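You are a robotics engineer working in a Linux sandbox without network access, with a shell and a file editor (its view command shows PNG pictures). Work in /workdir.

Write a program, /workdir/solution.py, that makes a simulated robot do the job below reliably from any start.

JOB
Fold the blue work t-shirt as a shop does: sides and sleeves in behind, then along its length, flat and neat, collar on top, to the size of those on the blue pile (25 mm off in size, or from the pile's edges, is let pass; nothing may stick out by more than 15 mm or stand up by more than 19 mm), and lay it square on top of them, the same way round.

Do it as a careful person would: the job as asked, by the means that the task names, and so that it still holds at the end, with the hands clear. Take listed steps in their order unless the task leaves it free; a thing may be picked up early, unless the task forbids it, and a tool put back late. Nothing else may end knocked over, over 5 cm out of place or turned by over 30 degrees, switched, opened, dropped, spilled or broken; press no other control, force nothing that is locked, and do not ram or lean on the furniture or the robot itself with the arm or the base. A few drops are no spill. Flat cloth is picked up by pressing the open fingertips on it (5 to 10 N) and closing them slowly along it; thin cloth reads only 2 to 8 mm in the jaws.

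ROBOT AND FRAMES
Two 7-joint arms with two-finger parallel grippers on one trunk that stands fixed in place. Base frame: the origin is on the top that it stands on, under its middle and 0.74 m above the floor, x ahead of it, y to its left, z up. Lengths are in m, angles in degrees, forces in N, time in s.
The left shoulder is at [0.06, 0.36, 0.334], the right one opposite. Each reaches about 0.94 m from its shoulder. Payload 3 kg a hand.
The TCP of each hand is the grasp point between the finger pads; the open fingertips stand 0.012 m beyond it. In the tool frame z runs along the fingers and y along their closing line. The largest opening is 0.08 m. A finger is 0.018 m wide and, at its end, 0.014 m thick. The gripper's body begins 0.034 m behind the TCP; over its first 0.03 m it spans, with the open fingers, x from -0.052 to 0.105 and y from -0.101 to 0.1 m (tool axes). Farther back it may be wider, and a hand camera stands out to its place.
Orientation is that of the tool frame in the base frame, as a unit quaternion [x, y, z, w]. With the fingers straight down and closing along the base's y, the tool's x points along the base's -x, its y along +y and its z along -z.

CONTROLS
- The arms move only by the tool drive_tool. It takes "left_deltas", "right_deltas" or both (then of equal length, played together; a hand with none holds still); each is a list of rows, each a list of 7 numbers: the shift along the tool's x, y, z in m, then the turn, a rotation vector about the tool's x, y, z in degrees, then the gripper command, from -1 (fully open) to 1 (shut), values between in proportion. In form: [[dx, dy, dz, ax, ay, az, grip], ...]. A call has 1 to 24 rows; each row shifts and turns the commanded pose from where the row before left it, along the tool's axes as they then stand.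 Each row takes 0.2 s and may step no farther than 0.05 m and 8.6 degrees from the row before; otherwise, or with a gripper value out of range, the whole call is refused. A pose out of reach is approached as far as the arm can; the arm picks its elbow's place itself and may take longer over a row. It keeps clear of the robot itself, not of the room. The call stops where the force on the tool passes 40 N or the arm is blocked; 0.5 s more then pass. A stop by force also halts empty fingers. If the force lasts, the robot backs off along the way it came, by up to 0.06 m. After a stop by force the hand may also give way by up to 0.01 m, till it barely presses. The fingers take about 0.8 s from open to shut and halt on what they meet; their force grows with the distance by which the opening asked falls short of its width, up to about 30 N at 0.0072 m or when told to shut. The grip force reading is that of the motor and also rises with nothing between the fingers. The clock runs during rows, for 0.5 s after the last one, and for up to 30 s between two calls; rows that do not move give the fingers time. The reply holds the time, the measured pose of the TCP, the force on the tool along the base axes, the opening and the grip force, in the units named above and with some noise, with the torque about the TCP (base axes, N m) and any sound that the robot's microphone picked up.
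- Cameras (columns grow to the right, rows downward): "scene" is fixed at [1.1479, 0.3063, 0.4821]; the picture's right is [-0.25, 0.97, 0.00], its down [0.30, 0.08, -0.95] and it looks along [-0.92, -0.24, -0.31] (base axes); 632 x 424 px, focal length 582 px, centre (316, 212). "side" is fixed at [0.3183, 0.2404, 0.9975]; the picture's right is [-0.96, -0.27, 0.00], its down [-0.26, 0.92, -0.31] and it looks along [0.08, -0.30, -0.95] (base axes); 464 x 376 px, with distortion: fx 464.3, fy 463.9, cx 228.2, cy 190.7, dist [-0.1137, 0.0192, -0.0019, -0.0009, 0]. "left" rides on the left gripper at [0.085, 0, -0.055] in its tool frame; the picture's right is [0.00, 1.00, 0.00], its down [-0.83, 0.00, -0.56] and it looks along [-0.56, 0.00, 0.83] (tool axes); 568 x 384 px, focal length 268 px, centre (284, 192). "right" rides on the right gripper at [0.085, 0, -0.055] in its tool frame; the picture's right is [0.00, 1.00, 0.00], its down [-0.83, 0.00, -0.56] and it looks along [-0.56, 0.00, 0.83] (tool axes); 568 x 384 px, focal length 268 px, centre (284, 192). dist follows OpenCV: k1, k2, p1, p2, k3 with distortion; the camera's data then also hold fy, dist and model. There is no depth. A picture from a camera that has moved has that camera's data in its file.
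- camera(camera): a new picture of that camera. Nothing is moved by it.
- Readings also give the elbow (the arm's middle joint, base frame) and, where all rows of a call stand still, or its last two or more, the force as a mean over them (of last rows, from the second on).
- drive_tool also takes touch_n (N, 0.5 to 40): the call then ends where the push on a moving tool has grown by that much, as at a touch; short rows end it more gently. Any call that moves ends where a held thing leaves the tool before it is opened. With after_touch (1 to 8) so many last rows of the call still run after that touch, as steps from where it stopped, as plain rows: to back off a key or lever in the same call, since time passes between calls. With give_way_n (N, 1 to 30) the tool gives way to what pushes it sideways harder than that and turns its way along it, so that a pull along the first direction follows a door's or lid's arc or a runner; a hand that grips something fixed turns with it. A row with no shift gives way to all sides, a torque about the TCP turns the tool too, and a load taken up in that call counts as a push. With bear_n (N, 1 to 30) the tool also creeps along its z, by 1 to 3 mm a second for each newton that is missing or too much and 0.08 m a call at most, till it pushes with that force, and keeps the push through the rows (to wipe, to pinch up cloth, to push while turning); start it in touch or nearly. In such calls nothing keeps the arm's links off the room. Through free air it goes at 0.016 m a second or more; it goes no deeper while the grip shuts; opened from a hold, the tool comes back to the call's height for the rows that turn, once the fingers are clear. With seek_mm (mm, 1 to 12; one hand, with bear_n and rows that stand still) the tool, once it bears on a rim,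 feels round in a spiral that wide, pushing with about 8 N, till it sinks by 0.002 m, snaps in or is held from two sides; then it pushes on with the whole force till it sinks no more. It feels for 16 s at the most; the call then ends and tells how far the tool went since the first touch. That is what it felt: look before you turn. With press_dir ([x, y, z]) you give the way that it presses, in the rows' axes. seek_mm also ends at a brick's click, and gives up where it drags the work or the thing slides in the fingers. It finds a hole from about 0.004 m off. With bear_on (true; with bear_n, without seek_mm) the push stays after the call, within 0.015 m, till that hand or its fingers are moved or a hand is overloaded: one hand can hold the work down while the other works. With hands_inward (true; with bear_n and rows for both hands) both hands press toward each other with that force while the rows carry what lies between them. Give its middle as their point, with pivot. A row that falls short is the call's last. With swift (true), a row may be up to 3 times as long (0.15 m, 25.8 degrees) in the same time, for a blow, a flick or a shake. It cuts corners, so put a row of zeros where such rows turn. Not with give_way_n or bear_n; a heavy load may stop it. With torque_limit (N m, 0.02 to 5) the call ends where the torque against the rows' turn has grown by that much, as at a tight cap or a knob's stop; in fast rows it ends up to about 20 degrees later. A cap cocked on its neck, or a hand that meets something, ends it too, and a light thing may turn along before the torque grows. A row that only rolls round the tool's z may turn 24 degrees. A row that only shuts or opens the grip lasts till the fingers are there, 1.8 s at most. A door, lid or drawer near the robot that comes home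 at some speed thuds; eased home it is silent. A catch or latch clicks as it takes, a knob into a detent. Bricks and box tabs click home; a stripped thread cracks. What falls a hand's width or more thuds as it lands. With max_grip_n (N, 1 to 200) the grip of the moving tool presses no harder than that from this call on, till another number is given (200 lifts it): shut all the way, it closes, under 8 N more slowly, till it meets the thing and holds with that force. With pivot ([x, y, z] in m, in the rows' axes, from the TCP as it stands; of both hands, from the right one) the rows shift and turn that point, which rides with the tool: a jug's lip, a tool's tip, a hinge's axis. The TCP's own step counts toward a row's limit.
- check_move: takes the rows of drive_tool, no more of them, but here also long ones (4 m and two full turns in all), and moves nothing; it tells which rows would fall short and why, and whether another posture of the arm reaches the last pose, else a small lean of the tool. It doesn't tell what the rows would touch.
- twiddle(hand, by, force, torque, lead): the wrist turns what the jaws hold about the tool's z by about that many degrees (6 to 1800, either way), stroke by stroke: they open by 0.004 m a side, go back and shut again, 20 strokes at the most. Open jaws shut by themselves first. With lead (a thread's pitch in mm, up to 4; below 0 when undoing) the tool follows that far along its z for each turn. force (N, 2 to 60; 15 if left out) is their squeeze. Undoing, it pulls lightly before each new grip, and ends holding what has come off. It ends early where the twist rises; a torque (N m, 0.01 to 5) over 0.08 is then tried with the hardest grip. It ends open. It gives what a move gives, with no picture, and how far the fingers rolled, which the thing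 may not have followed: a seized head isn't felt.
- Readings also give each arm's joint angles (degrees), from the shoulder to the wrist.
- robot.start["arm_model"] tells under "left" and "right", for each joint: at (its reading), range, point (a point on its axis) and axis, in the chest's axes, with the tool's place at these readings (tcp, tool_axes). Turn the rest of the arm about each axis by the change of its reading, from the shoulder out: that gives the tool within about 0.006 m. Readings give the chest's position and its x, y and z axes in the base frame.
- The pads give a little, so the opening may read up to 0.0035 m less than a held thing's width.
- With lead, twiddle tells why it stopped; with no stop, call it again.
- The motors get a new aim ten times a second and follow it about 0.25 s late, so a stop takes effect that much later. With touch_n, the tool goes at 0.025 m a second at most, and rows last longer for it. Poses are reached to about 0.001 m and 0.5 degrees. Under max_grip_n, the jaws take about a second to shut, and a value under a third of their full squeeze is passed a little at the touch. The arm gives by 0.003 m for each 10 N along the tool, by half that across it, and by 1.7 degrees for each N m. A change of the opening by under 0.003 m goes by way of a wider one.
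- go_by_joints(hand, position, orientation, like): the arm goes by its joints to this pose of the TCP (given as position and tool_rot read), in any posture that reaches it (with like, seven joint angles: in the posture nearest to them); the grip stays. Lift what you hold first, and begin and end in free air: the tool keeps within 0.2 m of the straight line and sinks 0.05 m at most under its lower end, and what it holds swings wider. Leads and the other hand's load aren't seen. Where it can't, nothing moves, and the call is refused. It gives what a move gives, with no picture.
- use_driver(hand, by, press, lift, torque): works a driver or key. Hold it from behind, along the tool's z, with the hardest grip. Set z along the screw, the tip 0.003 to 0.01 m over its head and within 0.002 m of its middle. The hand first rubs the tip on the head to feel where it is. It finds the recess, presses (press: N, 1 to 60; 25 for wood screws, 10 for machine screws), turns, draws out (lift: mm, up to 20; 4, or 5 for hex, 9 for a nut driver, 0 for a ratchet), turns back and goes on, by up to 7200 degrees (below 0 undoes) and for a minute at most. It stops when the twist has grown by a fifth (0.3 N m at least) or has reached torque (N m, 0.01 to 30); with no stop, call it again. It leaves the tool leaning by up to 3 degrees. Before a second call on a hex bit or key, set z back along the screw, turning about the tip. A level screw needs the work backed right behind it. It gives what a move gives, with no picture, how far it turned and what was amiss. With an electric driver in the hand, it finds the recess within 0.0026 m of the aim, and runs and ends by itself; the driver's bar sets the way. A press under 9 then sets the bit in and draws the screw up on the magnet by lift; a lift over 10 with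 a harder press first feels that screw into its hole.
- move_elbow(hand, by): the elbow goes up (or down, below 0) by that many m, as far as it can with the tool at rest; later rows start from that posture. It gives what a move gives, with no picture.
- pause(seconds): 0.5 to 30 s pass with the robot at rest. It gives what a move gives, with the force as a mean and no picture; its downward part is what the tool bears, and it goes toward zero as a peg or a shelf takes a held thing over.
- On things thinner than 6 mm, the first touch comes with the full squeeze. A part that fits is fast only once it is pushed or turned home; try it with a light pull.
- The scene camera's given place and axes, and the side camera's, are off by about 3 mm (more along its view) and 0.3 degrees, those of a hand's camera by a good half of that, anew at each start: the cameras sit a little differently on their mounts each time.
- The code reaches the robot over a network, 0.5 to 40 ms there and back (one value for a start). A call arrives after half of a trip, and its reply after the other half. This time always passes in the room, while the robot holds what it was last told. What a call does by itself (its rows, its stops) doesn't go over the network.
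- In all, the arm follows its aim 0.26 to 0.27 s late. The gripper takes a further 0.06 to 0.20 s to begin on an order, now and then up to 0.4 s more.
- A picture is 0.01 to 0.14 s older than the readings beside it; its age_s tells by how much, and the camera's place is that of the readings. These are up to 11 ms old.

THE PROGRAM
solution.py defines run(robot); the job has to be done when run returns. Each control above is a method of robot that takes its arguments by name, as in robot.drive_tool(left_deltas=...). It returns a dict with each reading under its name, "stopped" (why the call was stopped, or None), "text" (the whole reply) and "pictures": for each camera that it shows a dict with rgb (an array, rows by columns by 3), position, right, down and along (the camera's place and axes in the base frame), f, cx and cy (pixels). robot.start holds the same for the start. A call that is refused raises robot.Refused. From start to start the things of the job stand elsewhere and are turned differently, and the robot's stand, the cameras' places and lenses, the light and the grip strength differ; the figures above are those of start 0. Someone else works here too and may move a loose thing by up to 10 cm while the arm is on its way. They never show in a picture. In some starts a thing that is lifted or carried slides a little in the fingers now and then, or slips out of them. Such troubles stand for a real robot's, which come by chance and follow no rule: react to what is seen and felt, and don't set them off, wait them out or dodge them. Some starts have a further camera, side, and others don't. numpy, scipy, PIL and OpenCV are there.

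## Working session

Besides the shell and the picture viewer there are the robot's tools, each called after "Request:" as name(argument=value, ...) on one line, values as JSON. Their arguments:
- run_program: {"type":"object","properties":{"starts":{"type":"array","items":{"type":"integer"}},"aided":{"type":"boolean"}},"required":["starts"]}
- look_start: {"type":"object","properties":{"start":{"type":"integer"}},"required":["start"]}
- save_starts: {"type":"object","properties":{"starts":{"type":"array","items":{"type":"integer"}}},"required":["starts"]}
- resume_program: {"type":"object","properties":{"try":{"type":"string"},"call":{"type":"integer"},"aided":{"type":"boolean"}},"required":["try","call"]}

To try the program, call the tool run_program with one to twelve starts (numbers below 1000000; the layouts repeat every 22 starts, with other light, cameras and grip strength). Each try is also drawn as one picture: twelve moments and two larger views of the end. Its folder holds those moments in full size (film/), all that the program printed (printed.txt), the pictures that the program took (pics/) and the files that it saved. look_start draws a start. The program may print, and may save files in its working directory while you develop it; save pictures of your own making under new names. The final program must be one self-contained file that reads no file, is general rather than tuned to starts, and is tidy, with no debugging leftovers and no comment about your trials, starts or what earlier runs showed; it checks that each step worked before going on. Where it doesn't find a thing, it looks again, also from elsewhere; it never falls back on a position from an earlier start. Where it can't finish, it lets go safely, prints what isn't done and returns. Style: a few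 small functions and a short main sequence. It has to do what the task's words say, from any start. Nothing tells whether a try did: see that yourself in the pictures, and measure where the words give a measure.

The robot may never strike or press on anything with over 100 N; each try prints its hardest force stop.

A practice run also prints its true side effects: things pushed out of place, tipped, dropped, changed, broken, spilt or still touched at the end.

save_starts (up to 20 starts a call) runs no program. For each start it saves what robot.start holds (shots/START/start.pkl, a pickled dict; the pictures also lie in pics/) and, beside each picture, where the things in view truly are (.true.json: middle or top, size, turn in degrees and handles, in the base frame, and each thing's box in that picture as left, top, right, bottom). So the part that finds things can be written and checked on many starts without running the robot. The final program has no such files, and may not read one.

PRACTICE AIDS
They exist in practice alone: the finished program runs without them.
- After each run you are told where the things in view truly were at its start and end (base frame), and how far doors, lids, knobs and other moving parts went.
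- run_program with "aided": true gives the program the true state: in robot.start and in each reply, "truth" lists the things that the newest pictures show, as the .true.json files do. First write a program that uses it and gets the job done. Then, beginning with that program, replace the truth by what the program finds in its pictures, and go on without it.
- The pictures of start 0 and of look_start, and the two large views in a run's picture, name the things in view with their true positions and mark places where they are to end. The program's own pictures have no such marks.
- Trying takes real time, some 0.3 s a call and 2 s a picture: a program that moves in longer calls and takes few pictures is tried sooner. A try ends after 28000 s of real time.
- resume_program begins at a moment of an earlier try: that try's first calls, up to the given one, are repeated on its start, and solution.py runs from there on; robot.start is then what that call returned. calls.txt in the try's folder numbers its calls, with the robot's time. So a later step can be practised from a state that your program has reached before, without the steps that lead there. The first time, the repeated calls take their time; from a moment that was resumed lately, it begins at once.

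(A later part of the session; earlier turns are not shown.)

View /workdir/pics/s.png

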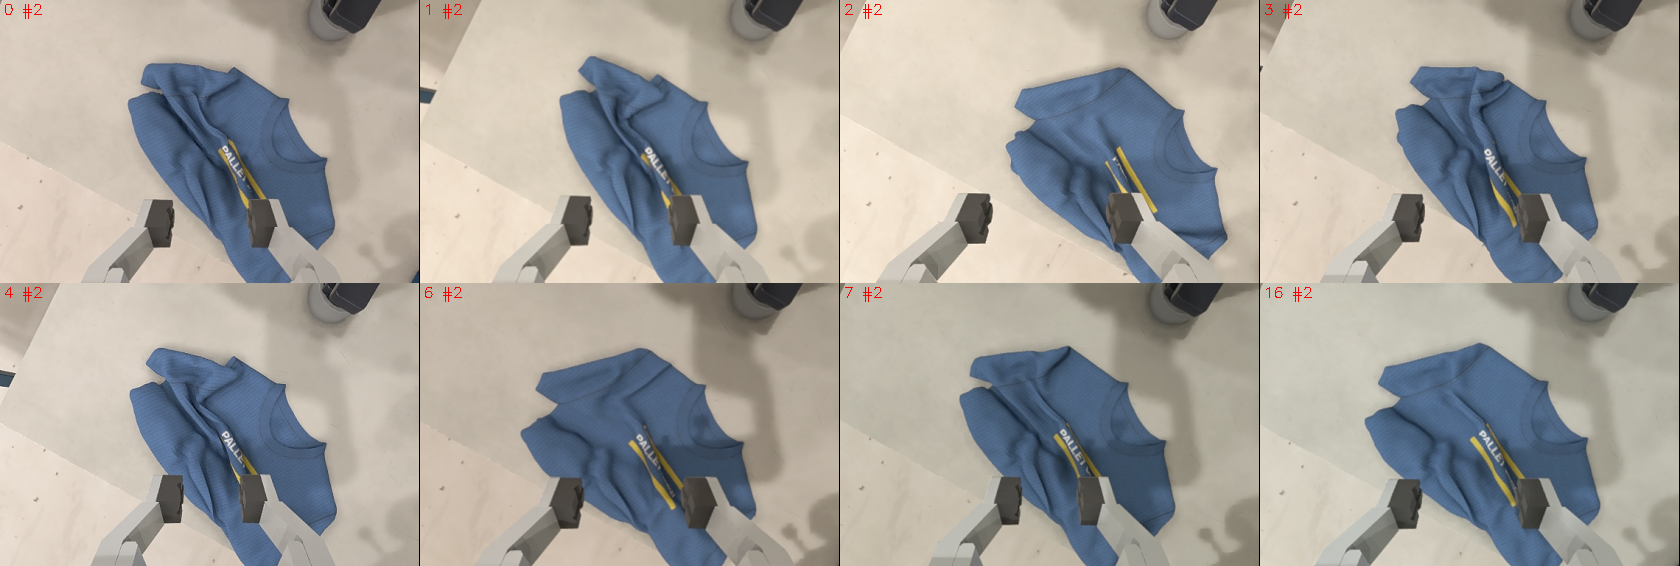

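```bash
cd /workdir; ls; echo; cat lib.py; echo ------; cat see.py
```

```text
__pycache__
ids.txt
lib.py
mock.py
ms.py
pics
runs
see.py
sheet.py
sheet0.py
shots
solution.py
stages.py
start0
vis.py

import time, pickle
import numpy as np, cv2
from scipy.spatial.transform import Rotation as Rot, Slerp
HANDS=('left','right')
DOWN=Rot.from_quat([0,1,0,0])
def ori(yaw=0,pitch=0,roll=0):
    return Rot.from_euler('z',yaw,degrees=True)*DOWN*Rot.from_euler('y',pitch,degrees=True)*Rot.from_euler('x',roll,degrees=True)
def G(w): return float(np.clip(1-w/0.04,-1,1))
def vec(a): a=np.radians(a); return np.array([np.cos(a),np.sin(a)])
class Rig:
    def __init__(s,robot):
        s.robot=robot; s.r=robot.start; s.grip={h:(1 if s.r[h+'_width']<0.016 else G(s.r[h+'_width'])) for h in HANDS}; s.t0=time.time(); s.n=0; s.truth=s.r.get('truth')
    def pos(s,h): return np.array(s.r[h+'_position'])
    def rot(s,h): return Rot.from_quat(s.r[h+'_tool_rot'])
    def log(s,tag='',truth=False):
        r=s.r
        print(f"[{s.n} {time.time()-s.t0:.0f}s sim {r['time_s']:.1f}] {tag}")
        for h in HANDS: print('  ',h[0],np.round(r[h+'_position'],3).tolist(),'F',r.get(h+'_mean force',r[h+'_contact_force']),'w',r[h+'_width'],'q',np.round(r[h+'_joint angles']).astype(int).tolist())
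        if truth and s.truth:
            for t in s.things(): print('    ',{k:v for k,v in t.items() if k not in('box','name','corners')})
    def things(s,name='blue'):
        T=s.truth; T=T['things'] if isinstance(T,dict) else T
        return [t for t in T if name in t['name']]
    def notes(s,text):
        for l in text.split('\n'):
            if not l.startswith(('time_s','left_','right_','chest','stops so far')) and 'joints allow' not in l and 'as much as was asked' not in l: print('    !',s.n,l[:260])
    def drive(s,rows,**kw):
        s.r=s.robot.drive_tool(**{h+'_deltas':np.asarray(v).tolist() for h,v in rows.items()},**kw); s.n+=1
        s.notes(s.r['text'])
        for h,v in rows.items(): s.grip[h]=float(v[-1][6])
        return s.r
    def rows(s,p,R,path):
        out=[]
        for q,Q,g in path:
            out.append([*R.inv().apply(np.array(q)-p),*(R.inv()*Q).as_rotvec(degrees=True),g]); p,R=np.array(q),Q
        return out
    def follow(s,paths,**kw):
        n=len(next(iter(paths.values()))); k=int(np.ceil(n/24)); m=int(np.ceil(n/k))
        for a in range(0,n,m):
            s.drive({h:s.rows(*((s.pos(h),s.rot(h)) if a==0 else path[a-1][:2]),path[a:a+m]) for h,path in paths.items()},**kw)
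            if s.r['stopped']: break
        return s.r
    def plan(s,goals,step=0.048,turn=8.3,hold=0):
        goals={h:(g if isinstance(g,list) else [g]) for h,g in goals.items()}
        W={}
        for h,g in goals.items():
            W[h]=[(s.pos(h),s.rot(h),s.grip[h])]
            for w in g:
                w=tuple(w)+(None,)*(3-len(w)); a=W[h][-1]
                W[h].append((a[0] if w[0] is None else np.array(w[0],float),a[1] if w[1] is None else w[1],a[2] if w[2] is None else w[2]))
        m=max(len(w) for w in W.values())
        for h in W: W[h]+=[W[h][-1]]*(m-len(W[h]))
        st=step if isinstance(step,list) else [step]*(m-1)
        cum=np.cumsum([0]+[max(1e-3,*[max(np.linalg.norm(w[i+1][0]-w[i][0])/st[i],np.degrees((w[i][1].inv()*w[i+1][1]).magnitude())/turn) for w in W.values()]) for i in range(m-1)])
        inc=np.array([0.6]+[1]*max(0,int(np.ceil(cum[-1]-1.45)))+[0.6,0.25]); T=np.minimum(np.cumsum(inc)/inc.sum(),1)*cum[-1]
        paths={}
        for h,w in W.items():
            P=np.stack([np.interp(T,cum,[a[0][k] for a in w]) for k in range(3)],1); R=Slerp(cum,Rot.concatenate([a[1] for a in w]))(T)
            idx=np.clip(np.searchsorted(cum,T),1,m-1)
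            paths[h]=[(P[i],R[i],w[idx[i]][2]) for i in range(len(T))]; paths[h][-1]=w[-1]; paths[h]+=[w[-1]]*hold
        return paths
    def go(s,step=0.048,turn=8.3,hold=0,**goals):
        kw={k:goals.pop(k) for k in list(goals) if k not in HANDS}
        return s.follow(s.plan(goals,step,turn,hold),**kw)
    def check(s,tag,**goals):
        rows={h+'_deltas':s.rows(s.pos(h),s.rot(h),[(p,R,s.grip[h]) for p,R in g]) for h,g in goals.items()}
        try: print(tag,':',s.robot.check_move(**{k:np.array(v).tolist() for k,v in rows.items()})['text'][:600])
        except Exception as e: print(tag,'refused',e)
        s.n+=1
    def cam(s,*cs):
        for c in cs:
            try: r=s.robot.camera(camera=c)
            except s.robot.Refused: continue
            s.n+=1
            if 'truth' in r: s.truth=r['truth']
        return r['pictures'].get(c)
    def still(s,hands,grips,**kw):
        return s.drive({h:[[0,0,0,0,0,0,a] for a in grips] for h in hands},**kw)
def startid(robot):
    ids=eval(open('/workdir/ids.txt').read()); p=robot.start['left_position'][:2]
    i=min(ids,key=lambda k:np.hypot(ids[k][0]-p[0],ids[k][1]-p[1])); return i
BASE={'left':np.array([0.06,0.36]),'right':np.array([0.06,-0.36])}
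def lean(h,p,yaw,tilt):
    r=np.array(p[:2])-BASE[h]; r/=np.linalg.norm(r)
    return Rot.from_rotvec(np.radians(tilt)*np.array([-r[1],r[0],0]))*ori(yaw)
------
import numpy as np, cv2
from scipy import ndimage as ndi
RES=0.002; X0,Y0=-0.1,-0.7; SHAPE=(430,900)
def topview(p,z):
    X,Y=np.meshgrid(X0+RES*np.arange(SHAPE[0]),Y0+RES*np.arange(SHAPE[1]),indexing='ij')
    d=np.stack([X,Y,np.full_like(X,z)],-1)-p['position']; w=np.maximum(d@np.array(p['along']),1e-3)
    u=p['cx']-.5+p['f']*(d@np.array(p['right']))/w; v=p['cy']-.5+p['f']*(d@np.array(p['down']))/w
    return cv2.remap(np.ascontiguousarray(p['rgb']),u.astype('f4'),v.astype('f4'),cv2.INTER_LINEAR)
def xy(rc): return np.asarray(rc)*RES+[X0,Y0]
def rc(p): return (np.asarray(p)-[X0,Y0])/RES
def blueness(im):
    f=cv2.GaussianBlur(im.astype('f4'),(0,0),0.7); return (f[...,2]-f[...,0])/(f[...,2]+f[...,0]+12)
def blobs(im):
    b=blueness(im); m=ndi.binary_opening(ndi.binary_fill_holes(ndi.binary_closing(b>0.13,iterations=1)),iterations=1)
    lab,n=ndi.label(m); out=[]
    for i in range(1,n+1):
        k=lab==i
        if k.sum()*RES**2>0.02: out.append((k,k&(b<-0.25)))
    return out
def outline(mask):
    c=max(cv2.findContours(mask.astype('u1'),cv2.RETR_EXTERNAL,cv2.CHAIN_APPROX_NONE)[0],key=len)[:,0,::-1]
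    return xy(ndi.gaussian_filter1d(c.astype(float),1,axis=0,mode='wrap'))
def axes(a):
    a=np.radians(a); return np.array([[np.cos(a),np.sin(a)],[-np.sin(a),np.cos(a)]])
TOPS=np.array([0,.03,.055,.076,.092,.2125]); TOPT=np.array([.022,.02,.013,0,.013,.063])
def find_collar(mask,yellow,half=0.19):
    """origin between the collar tips, heading of collar->hem, misfit"""
    Y=xy(np.argwhere(yellow)); c=Y.mean(0); e=np.linalg.eigh(np.cov(Y.T))[1][:,0]
    a0=np.degrees(np.arctan2(e[1],e[0]))
    D=np.abs(ndi.distance_transform_edt(mask)-ndi.distance_transform_edt(~mask))*RES
    s=np.linspace(-half,half,61); T=np.stack([np.interp(abs(s),TOPS,TOPT),s],1)
    best=(9,)
    off=np.stack(np.meshgrid(np.arange(-.04,.041,.002),np.arange(-.03,.031,.002)),-1).reshape(-1,2)
    for a in np.r_[a0+np.arange(-16,17,1),a0+180+np.arange(-16,17,1)]:
        A=axes(a); O=c+(off-[0.184,0])@A; P=rc(O[:,None]+T@A)
        cost=np.minimum(ndi.map_coordinates(D,[P[...,0],P[...,1]],order=1,cval=1),0.015).mean(1); i=cost.argmin()
        if cost[i]<best[0]: best=(cost[i],O[i],(a+180)%360-180)
    return best[1],best[2],best[0]
def edge_along(mask,p,d,reach=0.06):
    """first cloth point coming from outside along direction d through p"""
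    k=np.arange(-reach,reach,0.0005); P=rc(p+k[:,None]*d); v=ndi.map_coordinates(mask.astype('f4'),P.T,order=1)>0.5
    return p+k[v.argmax()]*d if v.any() else None
```

```bash
cd /workdir; cat stages.py; echo ------; cat solution.py; echo -----; cat mock.py; echo ----; cat ms.py; echo ----; cat vis.py
```

```text
from lib import *
from see import *
def P3(p,z): return [p[0],p[1],z]
def shirt(g,h,z=0.004,near=(0.35,0.05)):
    im=topview(g.cam(h),z); B=[b for b in blobs(im)]
    return min(B,key=lambda b:np.linalg.norm(xy(np.argwhere(b[0]).mean(0))-near))
def pinch(g,hands,force=6,z=0.0165,n=3,wait=3):
    g.go(step=0.015,**{h:(P3(g.pos(h),z),) for h in hands})
    g0=g.grip[hands[0]]
    g.still(hands,[g0]*wait+list(np.linspace(g0,1,n+1)[1:]),bear_n=force); g.log('pinch')
def stage_slide(g,V):
    g.go(left=([0.38,0.6,0.42],ori(0,34),1),right=([0.42,0.05,0.45],ori(0,34),-1)); g.cam('left')
    o,a,e=find_collar(*shirt(g,'right')); print('collar',o,a,e)
    loc={'left':np.array([0.17,0.12]),'right':np.array([V.get('tr',0.13),-0.13])}
    def at(h,o,a,z):
        p=o+loc[h]@axes(a); return (P3(p,z),lean(h,p,a+90,12 if h=='left' else 0),1)
    g.go(**{h:[(np.array(at(h,o,a,0.14)[0])+[0.05,0,0],)+at(h,o,a,0)[1:],at(h,o,a,0.035)] for h in HANDS}); g.log('over')
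    for h in HANDS: g.drive({h:[[0,0,0.005,0,0,0,1]]*5},touch_n=2)
    g.log('touch')
    o2,a2=np.array([0.235,0.07]),-25
    paths=g.plan({h:at(h,o2,a2,g.pos(h)[2]) for h in HANDS},step=0.025)
    paths={h:[(g.pos(h),g.rot(h),1)]*2+p for h,p in paths.items()}
    g.follow(paths,bear_n=V.get('fs',4)); g.log('slid')
    g.go(left=[(g.pos('left')+[0.02,0,0.08],),([0.45,0.3,0.25],ori(65),G(V['w']))],right=[(g.pos('right')+[0,0,0.08],),([0.36,-0.08,0.33],ori(30,30),G(V['w']))])
def stage_shoulders(g,V):
    m,y=shirt(g,'right'); o,a,e=find_collar(m,y); print('collar',o,a,e); g.log('',True); A=axes(a)
    P={h:edge_along(m,o+np.array([0.033,s])@A,A[0])+V['inset']*A[0] for h,s in (('left',0.138),('right',-0.138))}; print(P)
    g.go(**{h:[(P3(P[h]+[0.02,0],0.1),ori(a+90)),(P3(P[h],0.035),)] for h in HANDS})
    pinch(g,HANDS,n=V.get('n',3)); g.cam('left','right')
    span=np.linalg.norm(P['left']-P['right']); c=(P['left']+P['right'])/2
    def both(c,z,a,roll=0,pitch=0): 
        u=vec(a+90); return {h:(P3(c+k*span/2*u,z),ori(a+90,pitch,roll)) for h,k in (('left',1),('right',-1))}
    def seq(*W): return {h:[w[h] for w in W] for h in HANDS}
    y0=V.get('y0',-0.2)
    g.go(**seq(both(c+[0.05,-0.02],0.1,a),both(np.array([0.4,-0.08]),0.42,-45,15),both(np.array([0.335,y0]),0.70,-90,45)),hold=2); g.log('hang'); g.cam('scene'); g.log('',True)
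    g.go(**seq(both(np.array([0.335,y0+0.06]),0.6,-90,40),both(np.array([0.335,0.17]),V.get('zb',0.28),-90,20,10))); g.log('laid'); g.cam('scene')
    g.still(['right'],[G(0.05)])
    g.go(left=([0.473,0.36,V.get('zl',0.13)],ori(0,10,20)),right=[(g.pos('right')+[0.02,0,0.1],),([0.45,-0.2,0.36],ori(0,30),G(V['w']))]); g.log('let go B')
def stage_hem(g,V):
    m,y=shirt(g,'right'); g.cam('scene'); g.log('',True)
    C=np.array(g.things()[0]['own_corners']); u=C[1,:2]-C[0,:2]; print('hem',np.linalg.norm(u)); u/=np.linalg.norm(u); d=np.array([u[1],-u[0]])
    p=C[1,:2]-0.107*u; q=edge_along(m,p,-d); print(p,q); p=p if q is None else q
    p=p-V.get('hinset',V['inset'])*d; yaw=np.degrees(np.arctan2(u[1],u[0]))
    g.go(right=[(P3(p,0.1),ori(yaw)),(P3(p,0.035),)]); pinch(g,['right'],n=V.get('n',3)); g.cam('right')
def line(x,z,half,pitch=0,y=0): return {'left':([x,y+half,z],ori(0,pitch)),'right':([x,y-half,z],ori(0,pitch))}
def seq(*W): return {h:[w[h] for w in W] for h in HANDS}
def stage_sides(g,V):
    half=min(0.28,np.linalg.norm(g.pos('left')-g.pos('right'))/2); ym=(g.pos('left')[1]+g.pos('right')[1])/2
    g.go(**seq(line(0.48,0.2,half,0,ym),line(0.5,0.54,half,10))); g.log('line up')
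    g.drive({'left':[[0,0.004,0,0,0,0,1]]*16,'right':[[0,-0.004,0,0,0,0,1]]*16},touch_n=V.get('T',3)); g.log('taut')
    half=(g.pos('left')[1]-g.pos('right')[1])/2; print('half',half); g.cam('scene','left')
    h=V.get('h',0.29); xb=V.get('xb',0.21)
    g.go(**seq(line(0.42,0.45,half,25),line(xb,h,half,42)),step=0.04); g.log('near'); g.cam('scene','right')
    g.go(**seq(line(xb+0.05,h-0.03,half,38),line(0.44,0.09,half,10),line(0.49,0.025,half,0)),step=0.035); g.log('down'); g.cam('scene')
    g.still(HANDS,[G(0.035)])
    g.go(left=[(g.pos('left')+[0,0.015,0.05],),([0.42,0.22,0.42],ori(0,34),-1)],right=[(g.pos('right')+[0,-0.015,0.05],),([0.42,-0.22,0.42],ori(0,34),-1)])
    g.cam('left','right','scene'); g.log('strip',True)
------
import sys; sys.path.insert(0,'/workdir')
from stages import *
VAR={0:dict(w=0.04,inset=0.008),1:dict(w=0.04,inset=0.025,fs=7),2:dict(w=0.06,inset=0.008,y0=-0.15,zb=0.33,zl=0.17),3:dict(w=0.05,inset=0.015,n=1,fs=3,tr=0.1),
     4:dict(w=0.03,inset=0.008,fs=6,h=0.26),6:dict(w=0.05,inset=0.0,n=5,zb=0.2,h=0.26),7:dict(w=0.03,inset=0.02,T=5),16:dict(w=0.05,inset=0.01,T=2,fs=5)}
def run(robot):
    g=Rig(robot); V=VAR[startid(robot)]; print(V)
    stage_slide(g,V); stage_shoulders(g,V); stage_hem(g,V); stage_sides(g,V)
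-----
"""kinematics-free stand-in for the robot: catches Python errors and bad rows before an expensive try"""
import sys,pickle,json,numpy as np,importlib,vis
from scipy.spatial.transform import Rotation as Rot
class Mock:
    class Refused(Exception): pass
    def __init__(s,i,pics):
        s.start=pickle.load(open(f'shots/{i}/start.pkl','rb')); s.start['truth']=json.load(open(f'shots/{i}/pics/000_scene.true.json'))['things']; s.r=dict(s.start); s.pics=pics; s.k=0
    def drive_tool(s,left_deltas=None,right_deltas=None,**kw):
        r=dict(s.r); r['text']=''; r['stopped']=None
        assert not(left_deltas and right_deltas) or len(left_deltas)==len(right_deltas)
        for h,rows in (('left',left_deltas),('right',right_deltas)):
            if not rows: continue
            assert 1<=len(rows)<=24
            p,R=np.array(r[h+'_position']),Rot.from_quat(r[h+'_tool_rot']); k=3 if kw.get('swift') else 1
            for a in rows:
                assert np.linalg.norm(a[:3])<=0.05*k and np.linalg.norm(a[3:6])<=8.6*k and abs(a[6])<=1,a
                p=p+R.apply(a[:3]); R=R*Rot.from_rotvec(a[3:6],degrees=True)
            r[h+'_position']=p.tolist(); r[h+'_tool_rot']=R.as_quat().tolist(); r[h+'_width']=max(0.003,0.04*(1-rows[-1][6]))
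        r['time_s']+=0.2*len(left_deltas or right_deltas)+0.5; s.r=r; return r
    def check_move(s,**k): return {'text':'every row is in reach'}
    def pause(s,seconds): return s.r
    def camera(s,camera):
        f=s.pics[min(s.k,len(s.pics)-1)] if isinstance(s.pics,list) else s.pics; s.k+=1
        p=vis.load(f); p={k:(np.array(v) if isinstance(v,list) else v) for k,v in p.items()}
        return {'pictures':{camera:p},'text':'','truth':s.start['truth']}
if __name__=='__main__':
    import solution
    solution.run(Mock(int(sys.argv[1]),sys.argv[2]))
----
"""ms.py RUN spec [cols] [w]: spec = comma list of indices into each try's pictures (start pictures left out); rows = tries"""
import sys,glob,re,cv2,numpy as np
def tries(run,only=None):
    ds=sorted(glob.glob(f'runs/{int(run):03d}_*'),key=lambda d:int(re.findall(r'\d+',d)[1]))
    return [d for d in ds if only is None or int(re.findall(r'\d+',d)[1]) in only]
def pics(d): return [f for f in sorted(glob.glob(d+'/pics/*.png')) if not f.split('/')[-1].startswith('000')]
def tile(items,cols,w,out='pics/s.png',h=None):
    h=h or int(w*0.675); ims=[]
    for name,im in items:
        c=np.zeros((h,w,3),np.uint8)
        if im is not None:
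            k=min(w/im.shape[1],h/im.shape[0]); im=cv2.resize(im,None,fx=k,fy=k,interpolation=cv2.INTER_AREA if k<1 else cv2.INTER_LINEAR)[:h,:w]
            im=(255*(im/255.)**0.75).astype('u1'); c[:im.shape[0],:im.shape[1]]=im
        cv2.putText(c,name,(3,14),0,.5,(0,0,255),1); ims.append(c)
    while len(ims)%cols: ims.append(np.zeros((h,w,3),np.uint8))
    cv2.imwrite(out,np.vstack([np.hstack(ims[i:i+cols]) for i in range(0,len(ims),cols)]))
if __name__=='__main__':
    run,_,only=sys.argv[1].partition(':'); only=[int(x) for x in only.split(',')] if only else None
    items=[]
    for d in tries(run,only):
        P=pics(d); n=d.split('start')[-1]
        if sys.argv[2]=='all': items+=[(f'{n} #{i} '+f.split('/')[-1][4:-4],cv2.imread(f)) for i,f in enumerate(P)]; continue
        for i in sys.argv[2].split(','):
            if re.fullmatch(r'-?\d+',i): i=int(i); f=P[i] if -len(P)<=i<len(P) else None
            else: f=(glob.glob(f'{d}/{i}.png')+glob.glob(f'{d}/*/{i}.png')+[None])[0]
            items.append((f'{n} #{i}',cv2.imread(f) if f else None))
    tile(items,int(sys.argv[3]) if len(sys.argv)>3 else 4,int(sys.argv[4]) if len(sys.argv)>4 else 400)
----
import numpy as np,cv2,json,pickle
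def project(p,P):
    d=P-np.array(p['position'])
    z=d@np.array(p['along']); x=d@np.array(p['right'])/z; y=d@np.array(p['down'])/z
    ok=z>0.02
    if 'dist' in p and p['dist'] is not None:
        k1,k2,p1,p2,k3=p['dist']; r2=x*x+y*y; ok&=r2<1.5
        g=1+k1*r2+k2*r2**2+k3*r2**3
        x,y=x*g+2*p1*x*y+p2*(r2+2*x*x),y*g+p1*(r2+2*y*y)+2*p2*x*y
    u=p['cx']+p['f']*x; v=p['cy']+p.get('fy',p['f'])*y
    return np.where(ok,u,-10),np.where(ok,v,-10)
def top(p,z=0.0,xr=(-0.3,0.8),yr=(-0.8,1.1),res=0.002,grid=True):
    # rows = x (down), cols = y (right)
    X,Y=np.meshgrid(np.arange(*xr,res),np.arange(*yr,res),indexing='ij')
    u,v=project(p,np.stack([X,Y,np.full_like(X,z)],-1))
    im=cv2.remap(np.ascontiguousarray(p['rgb'][...,::-1]),(u-.5).astype('f4'),(v-.5).astype('f4'),cv2.INTER_LINEAR)
    if grid: drawgrid(im,xr,yr,res)
    return im
def drawgrid(im,xr,yr,res):
    for x in np.arange(np.ceil(xr[0]*10-1e-6),xr[1]*10):
        r=int(round((x/10-xr[0])/res)); 
        cv2.putText(im,f'{x/10:.1f}',(0,r),0,.4,(0,0,255),1)
        for y in np.arange(np.ceil(yr[0]*10-1e-6),yr[1]*10):
            c=int(round((y/10-yr[0])/res)); cv2.drawMarker(im,(c,r),(0,0,255),cv2.MARKER_CROSS,5)
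    for y in np.arange(np.ceil(yr[0]*10-1e-6),yr[1]*10):
        c=int(round((y/10-yr[0])/res)); cv2.putText(im,f'{y/10:.1f}',(c-12,10),0,.4,(0,0,255),1)
def load(png):
    p=json.load(open(png[:-4]+'.json')); p['rgb']=cv2.imread(png)[...,::-1]; return p
```

View /workdir/start0/pics/000_scene.png

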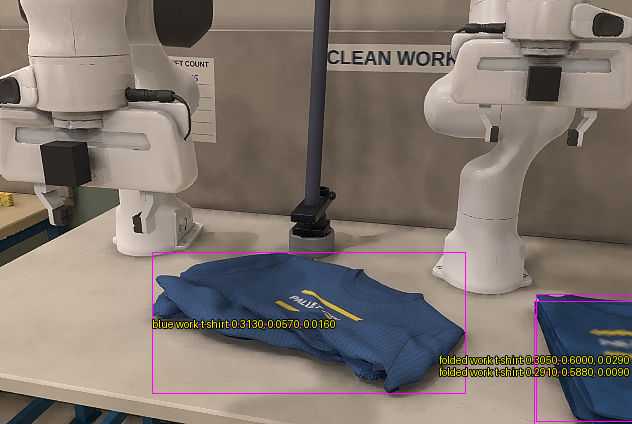

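View /workdir/start0/pics/000_side.png

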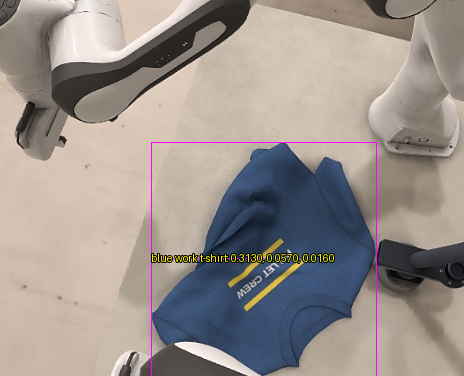

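```bash
cd /workdir; ls runs; ls runs/008_start0 runs/008_start0/pics; cat runs/008_start0/calls.txt; python3 ms.py 8 1,2 4 480; cat shots/0/pics/000_scene.true.json
```

```text
002_start1
004_start0
005_start0
006_start0
006_start17
006_start6
007_start2
008_start0
008_start1
008_start16
008_start2
008_start3
008_start4
008_start6
008_start7
runs/008_start0:
calls.txt
film
film.png
pics
printed.txt
solution.py

runs/008_start0/pics:
000_left.json
000_left.png
000_right.json
000_right.png
000_scene.json
000_scene.png
000_side.json
000_side.png
002_left.json
002_left.png
003_right.json
003_right.png
011_right.json
011_right.png
1 2.2 s drive_tool
2 2.2 s camera
3 2.2 s camera
4 6.0 s drive_tool
5 7.3 s drive_tool
6 9.0 s drive_tool
7 11.8 s drive_tool
8 14.3 s drive_tool
9 14.3 s camera
{"time_s": 0.0, "things": [{"name": "blue work t-shirt", "centre": [0.313, 0.057, 0.016], "corners": [[0.481, 0.238, 0.016], [0.287, 0.332, 0.004], [0.063, -0.04, 0.002], [0.367, -0.182, 0.018]], "top_z": 0.058, "own_corners": [[0.307, -0.207, 0.002], [0.347, 0.244, 0.002], [0.387, 0.236, 0.029], [0.187, -0.102, 0.001]], "lies_open": 0.45, "neck": [0.14, 0.18, 0.002], "box": [152, 252, 465, 393]}, {"name": "folded work t-shirt", "centre": [0.305, 0.6, 0.029], "size": [0.286, 0.372, 0.02], "yaw": 96.0, "tilt": 0, "foot_top_z": [0.02, 0.039], "box": [536, 294, 632, 421]}, {"name": "folded work t-shirt", "centre": [0.291, 0.588, 0.009], "size": [0.286, 0.372, 0.02], "yaw": 94.0, "tilt": 0, "foot_top_z": [-0.004, 0.022], "box": [534, 301, 632, 424]}]}
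```

View /workdir/pics/s.png

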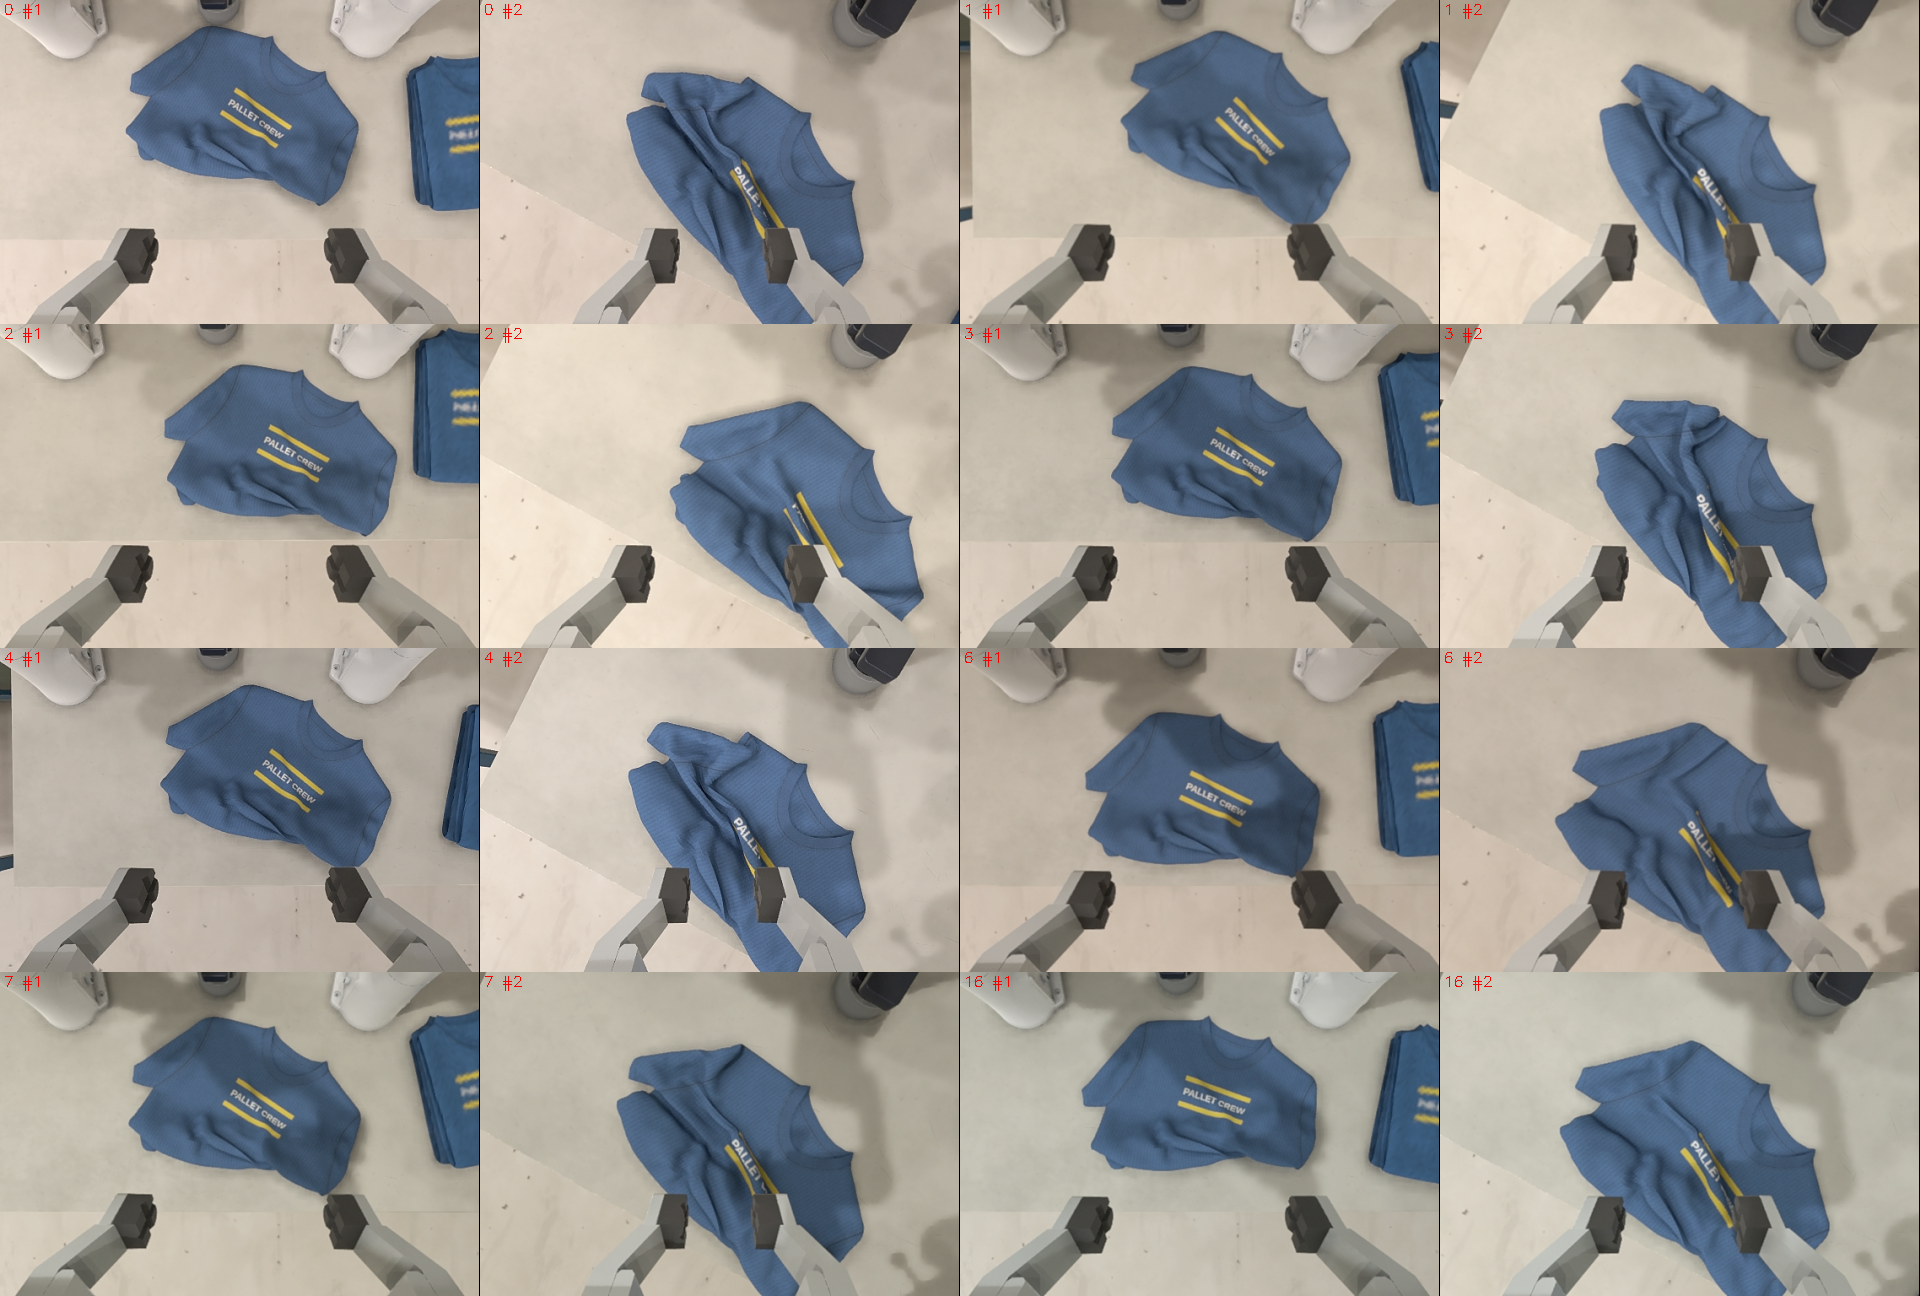

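```bash
cd /workdir; cat runs/007_start2/calls.txt | tr '\n' ';'; ls runs/007_start2/pics/*.png; python3 ms.py 7 all 4 480
```

```text
1 1.8 s drive_tool;2 1.8 s camera;3 1.8 s camera;4 5.5 s drive_tool;5 7.0 s drive_tool;6 8.2 s drive_tool;7 9.3 s drive_tool;8 11.0 s drive_tool;9 12.3 s drive_tool;10 13.5 s drive_tool;11 14.6 s drive_tool;12 15.7 s drive_tool;13 16.8 s drive_tool;14 18.8 s drive_tool;15 19.9 s drive_tool;16 21.0 s drive_tool;17 23.3 s drive_tool;18 24.4 s drive_tool;19 26.1 s drive_tool;20 27.3 s drive_tool;21 29.6 s drive_tool;22 29.6 s check_move;23 29.6 s check_move;24 29.6 s check_move;25 29.6 s check_move;26 29.6 s check_move;27 29.6 s check_move;28 31.6 s drive_tool;29 31.6 s camera;30 31.6 s camera;31 34.7 s drive_tool;32 36.1 s drive_tool;33 36.1 s camera;34 36.9 s drive_tool;35 36.9 s camera;36 39.2 s drive_tool;37 39.2 s camera;38 41.1 s drive_tool;39 41.1 s camera;40 42.9 s drive_tool;41 42.9 s camera;runs/007_start2/pics/000_left.png
runs/007_start2/pics/000_right.png
runs/007_start2/pics/000_scene.png
runs/007_start2/pics/000_side.png
runs/007_start2/pics/002_left.png
runs/007_start2/pics/003_right.png
runs/007_start2/pics/034_scene.png
runs/007_start2/pics/035_left.png
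runs/007_start2/pics/038_scene.png
runs/007_start2/pics/040_scene.png
runs/007_start2/pics/042_scene.png
runs/007_start2/pics/044_scene.png
runs/007_start2/pics/046_scene.png
```

View /workdir/pics/s.png

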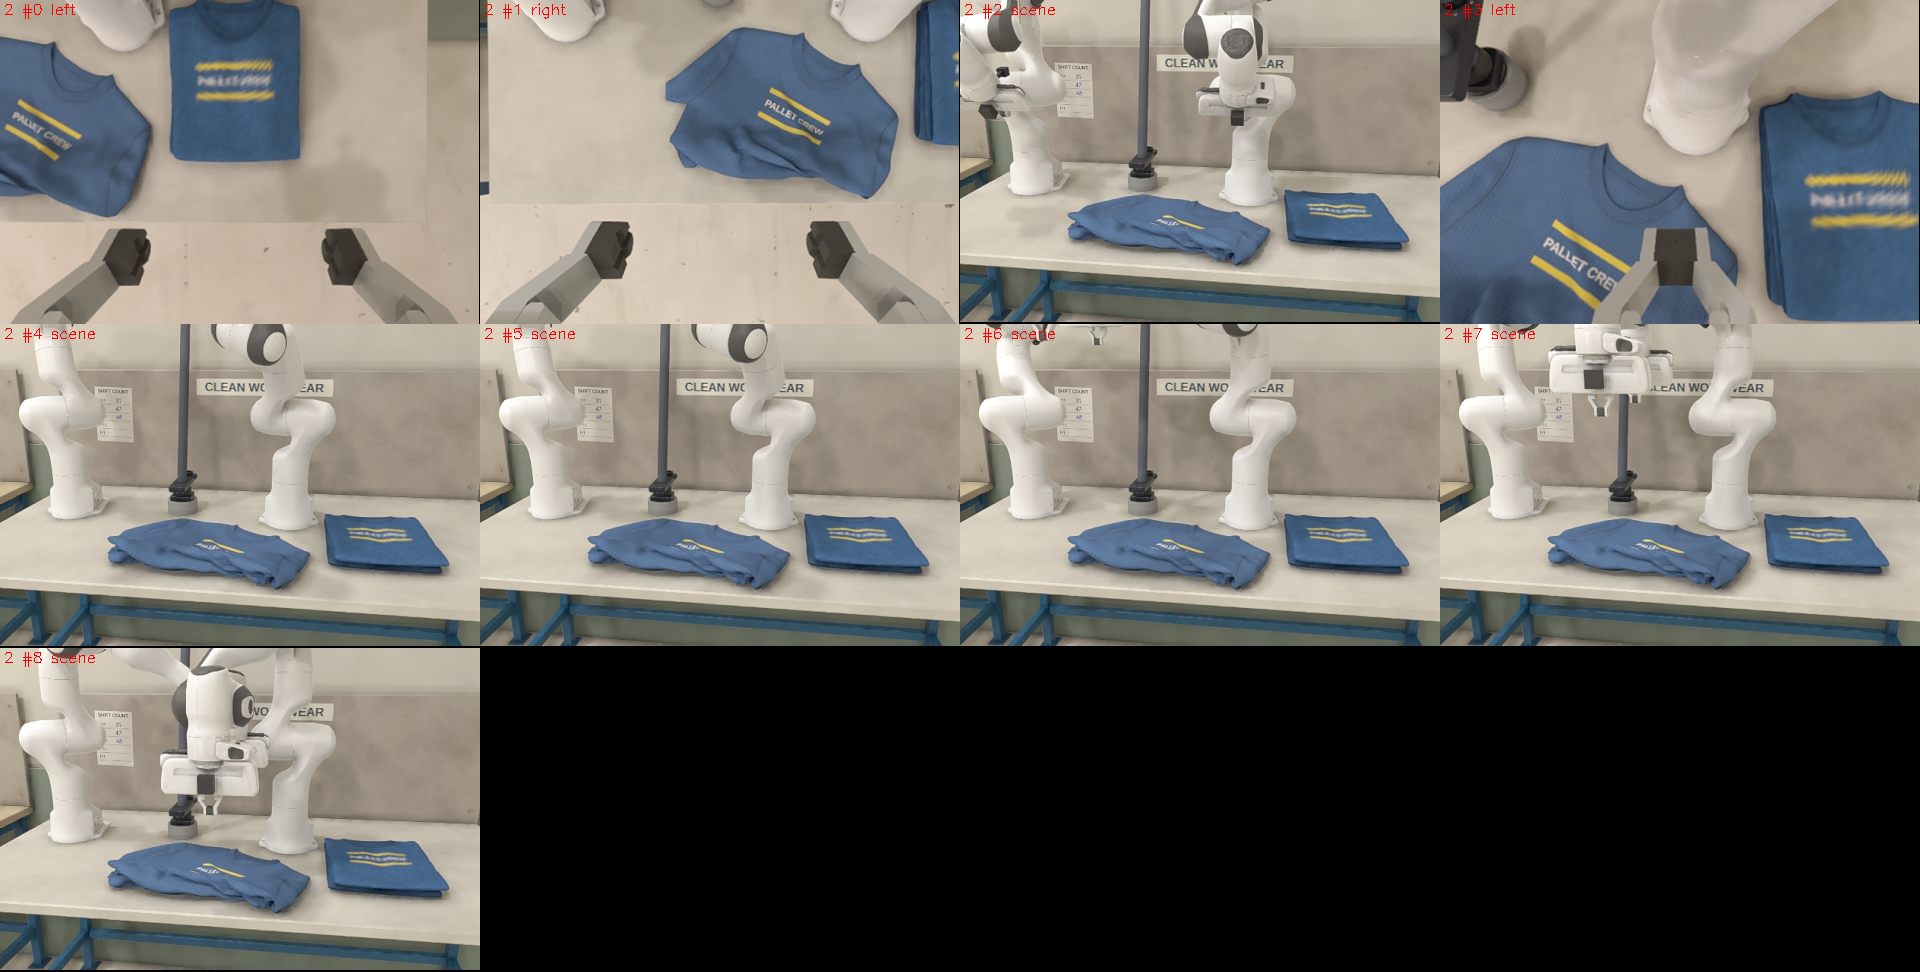

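```bash
cd /workdir; python3 ms.py 6:17,6 all 4 480
```

```text
(no output)
```

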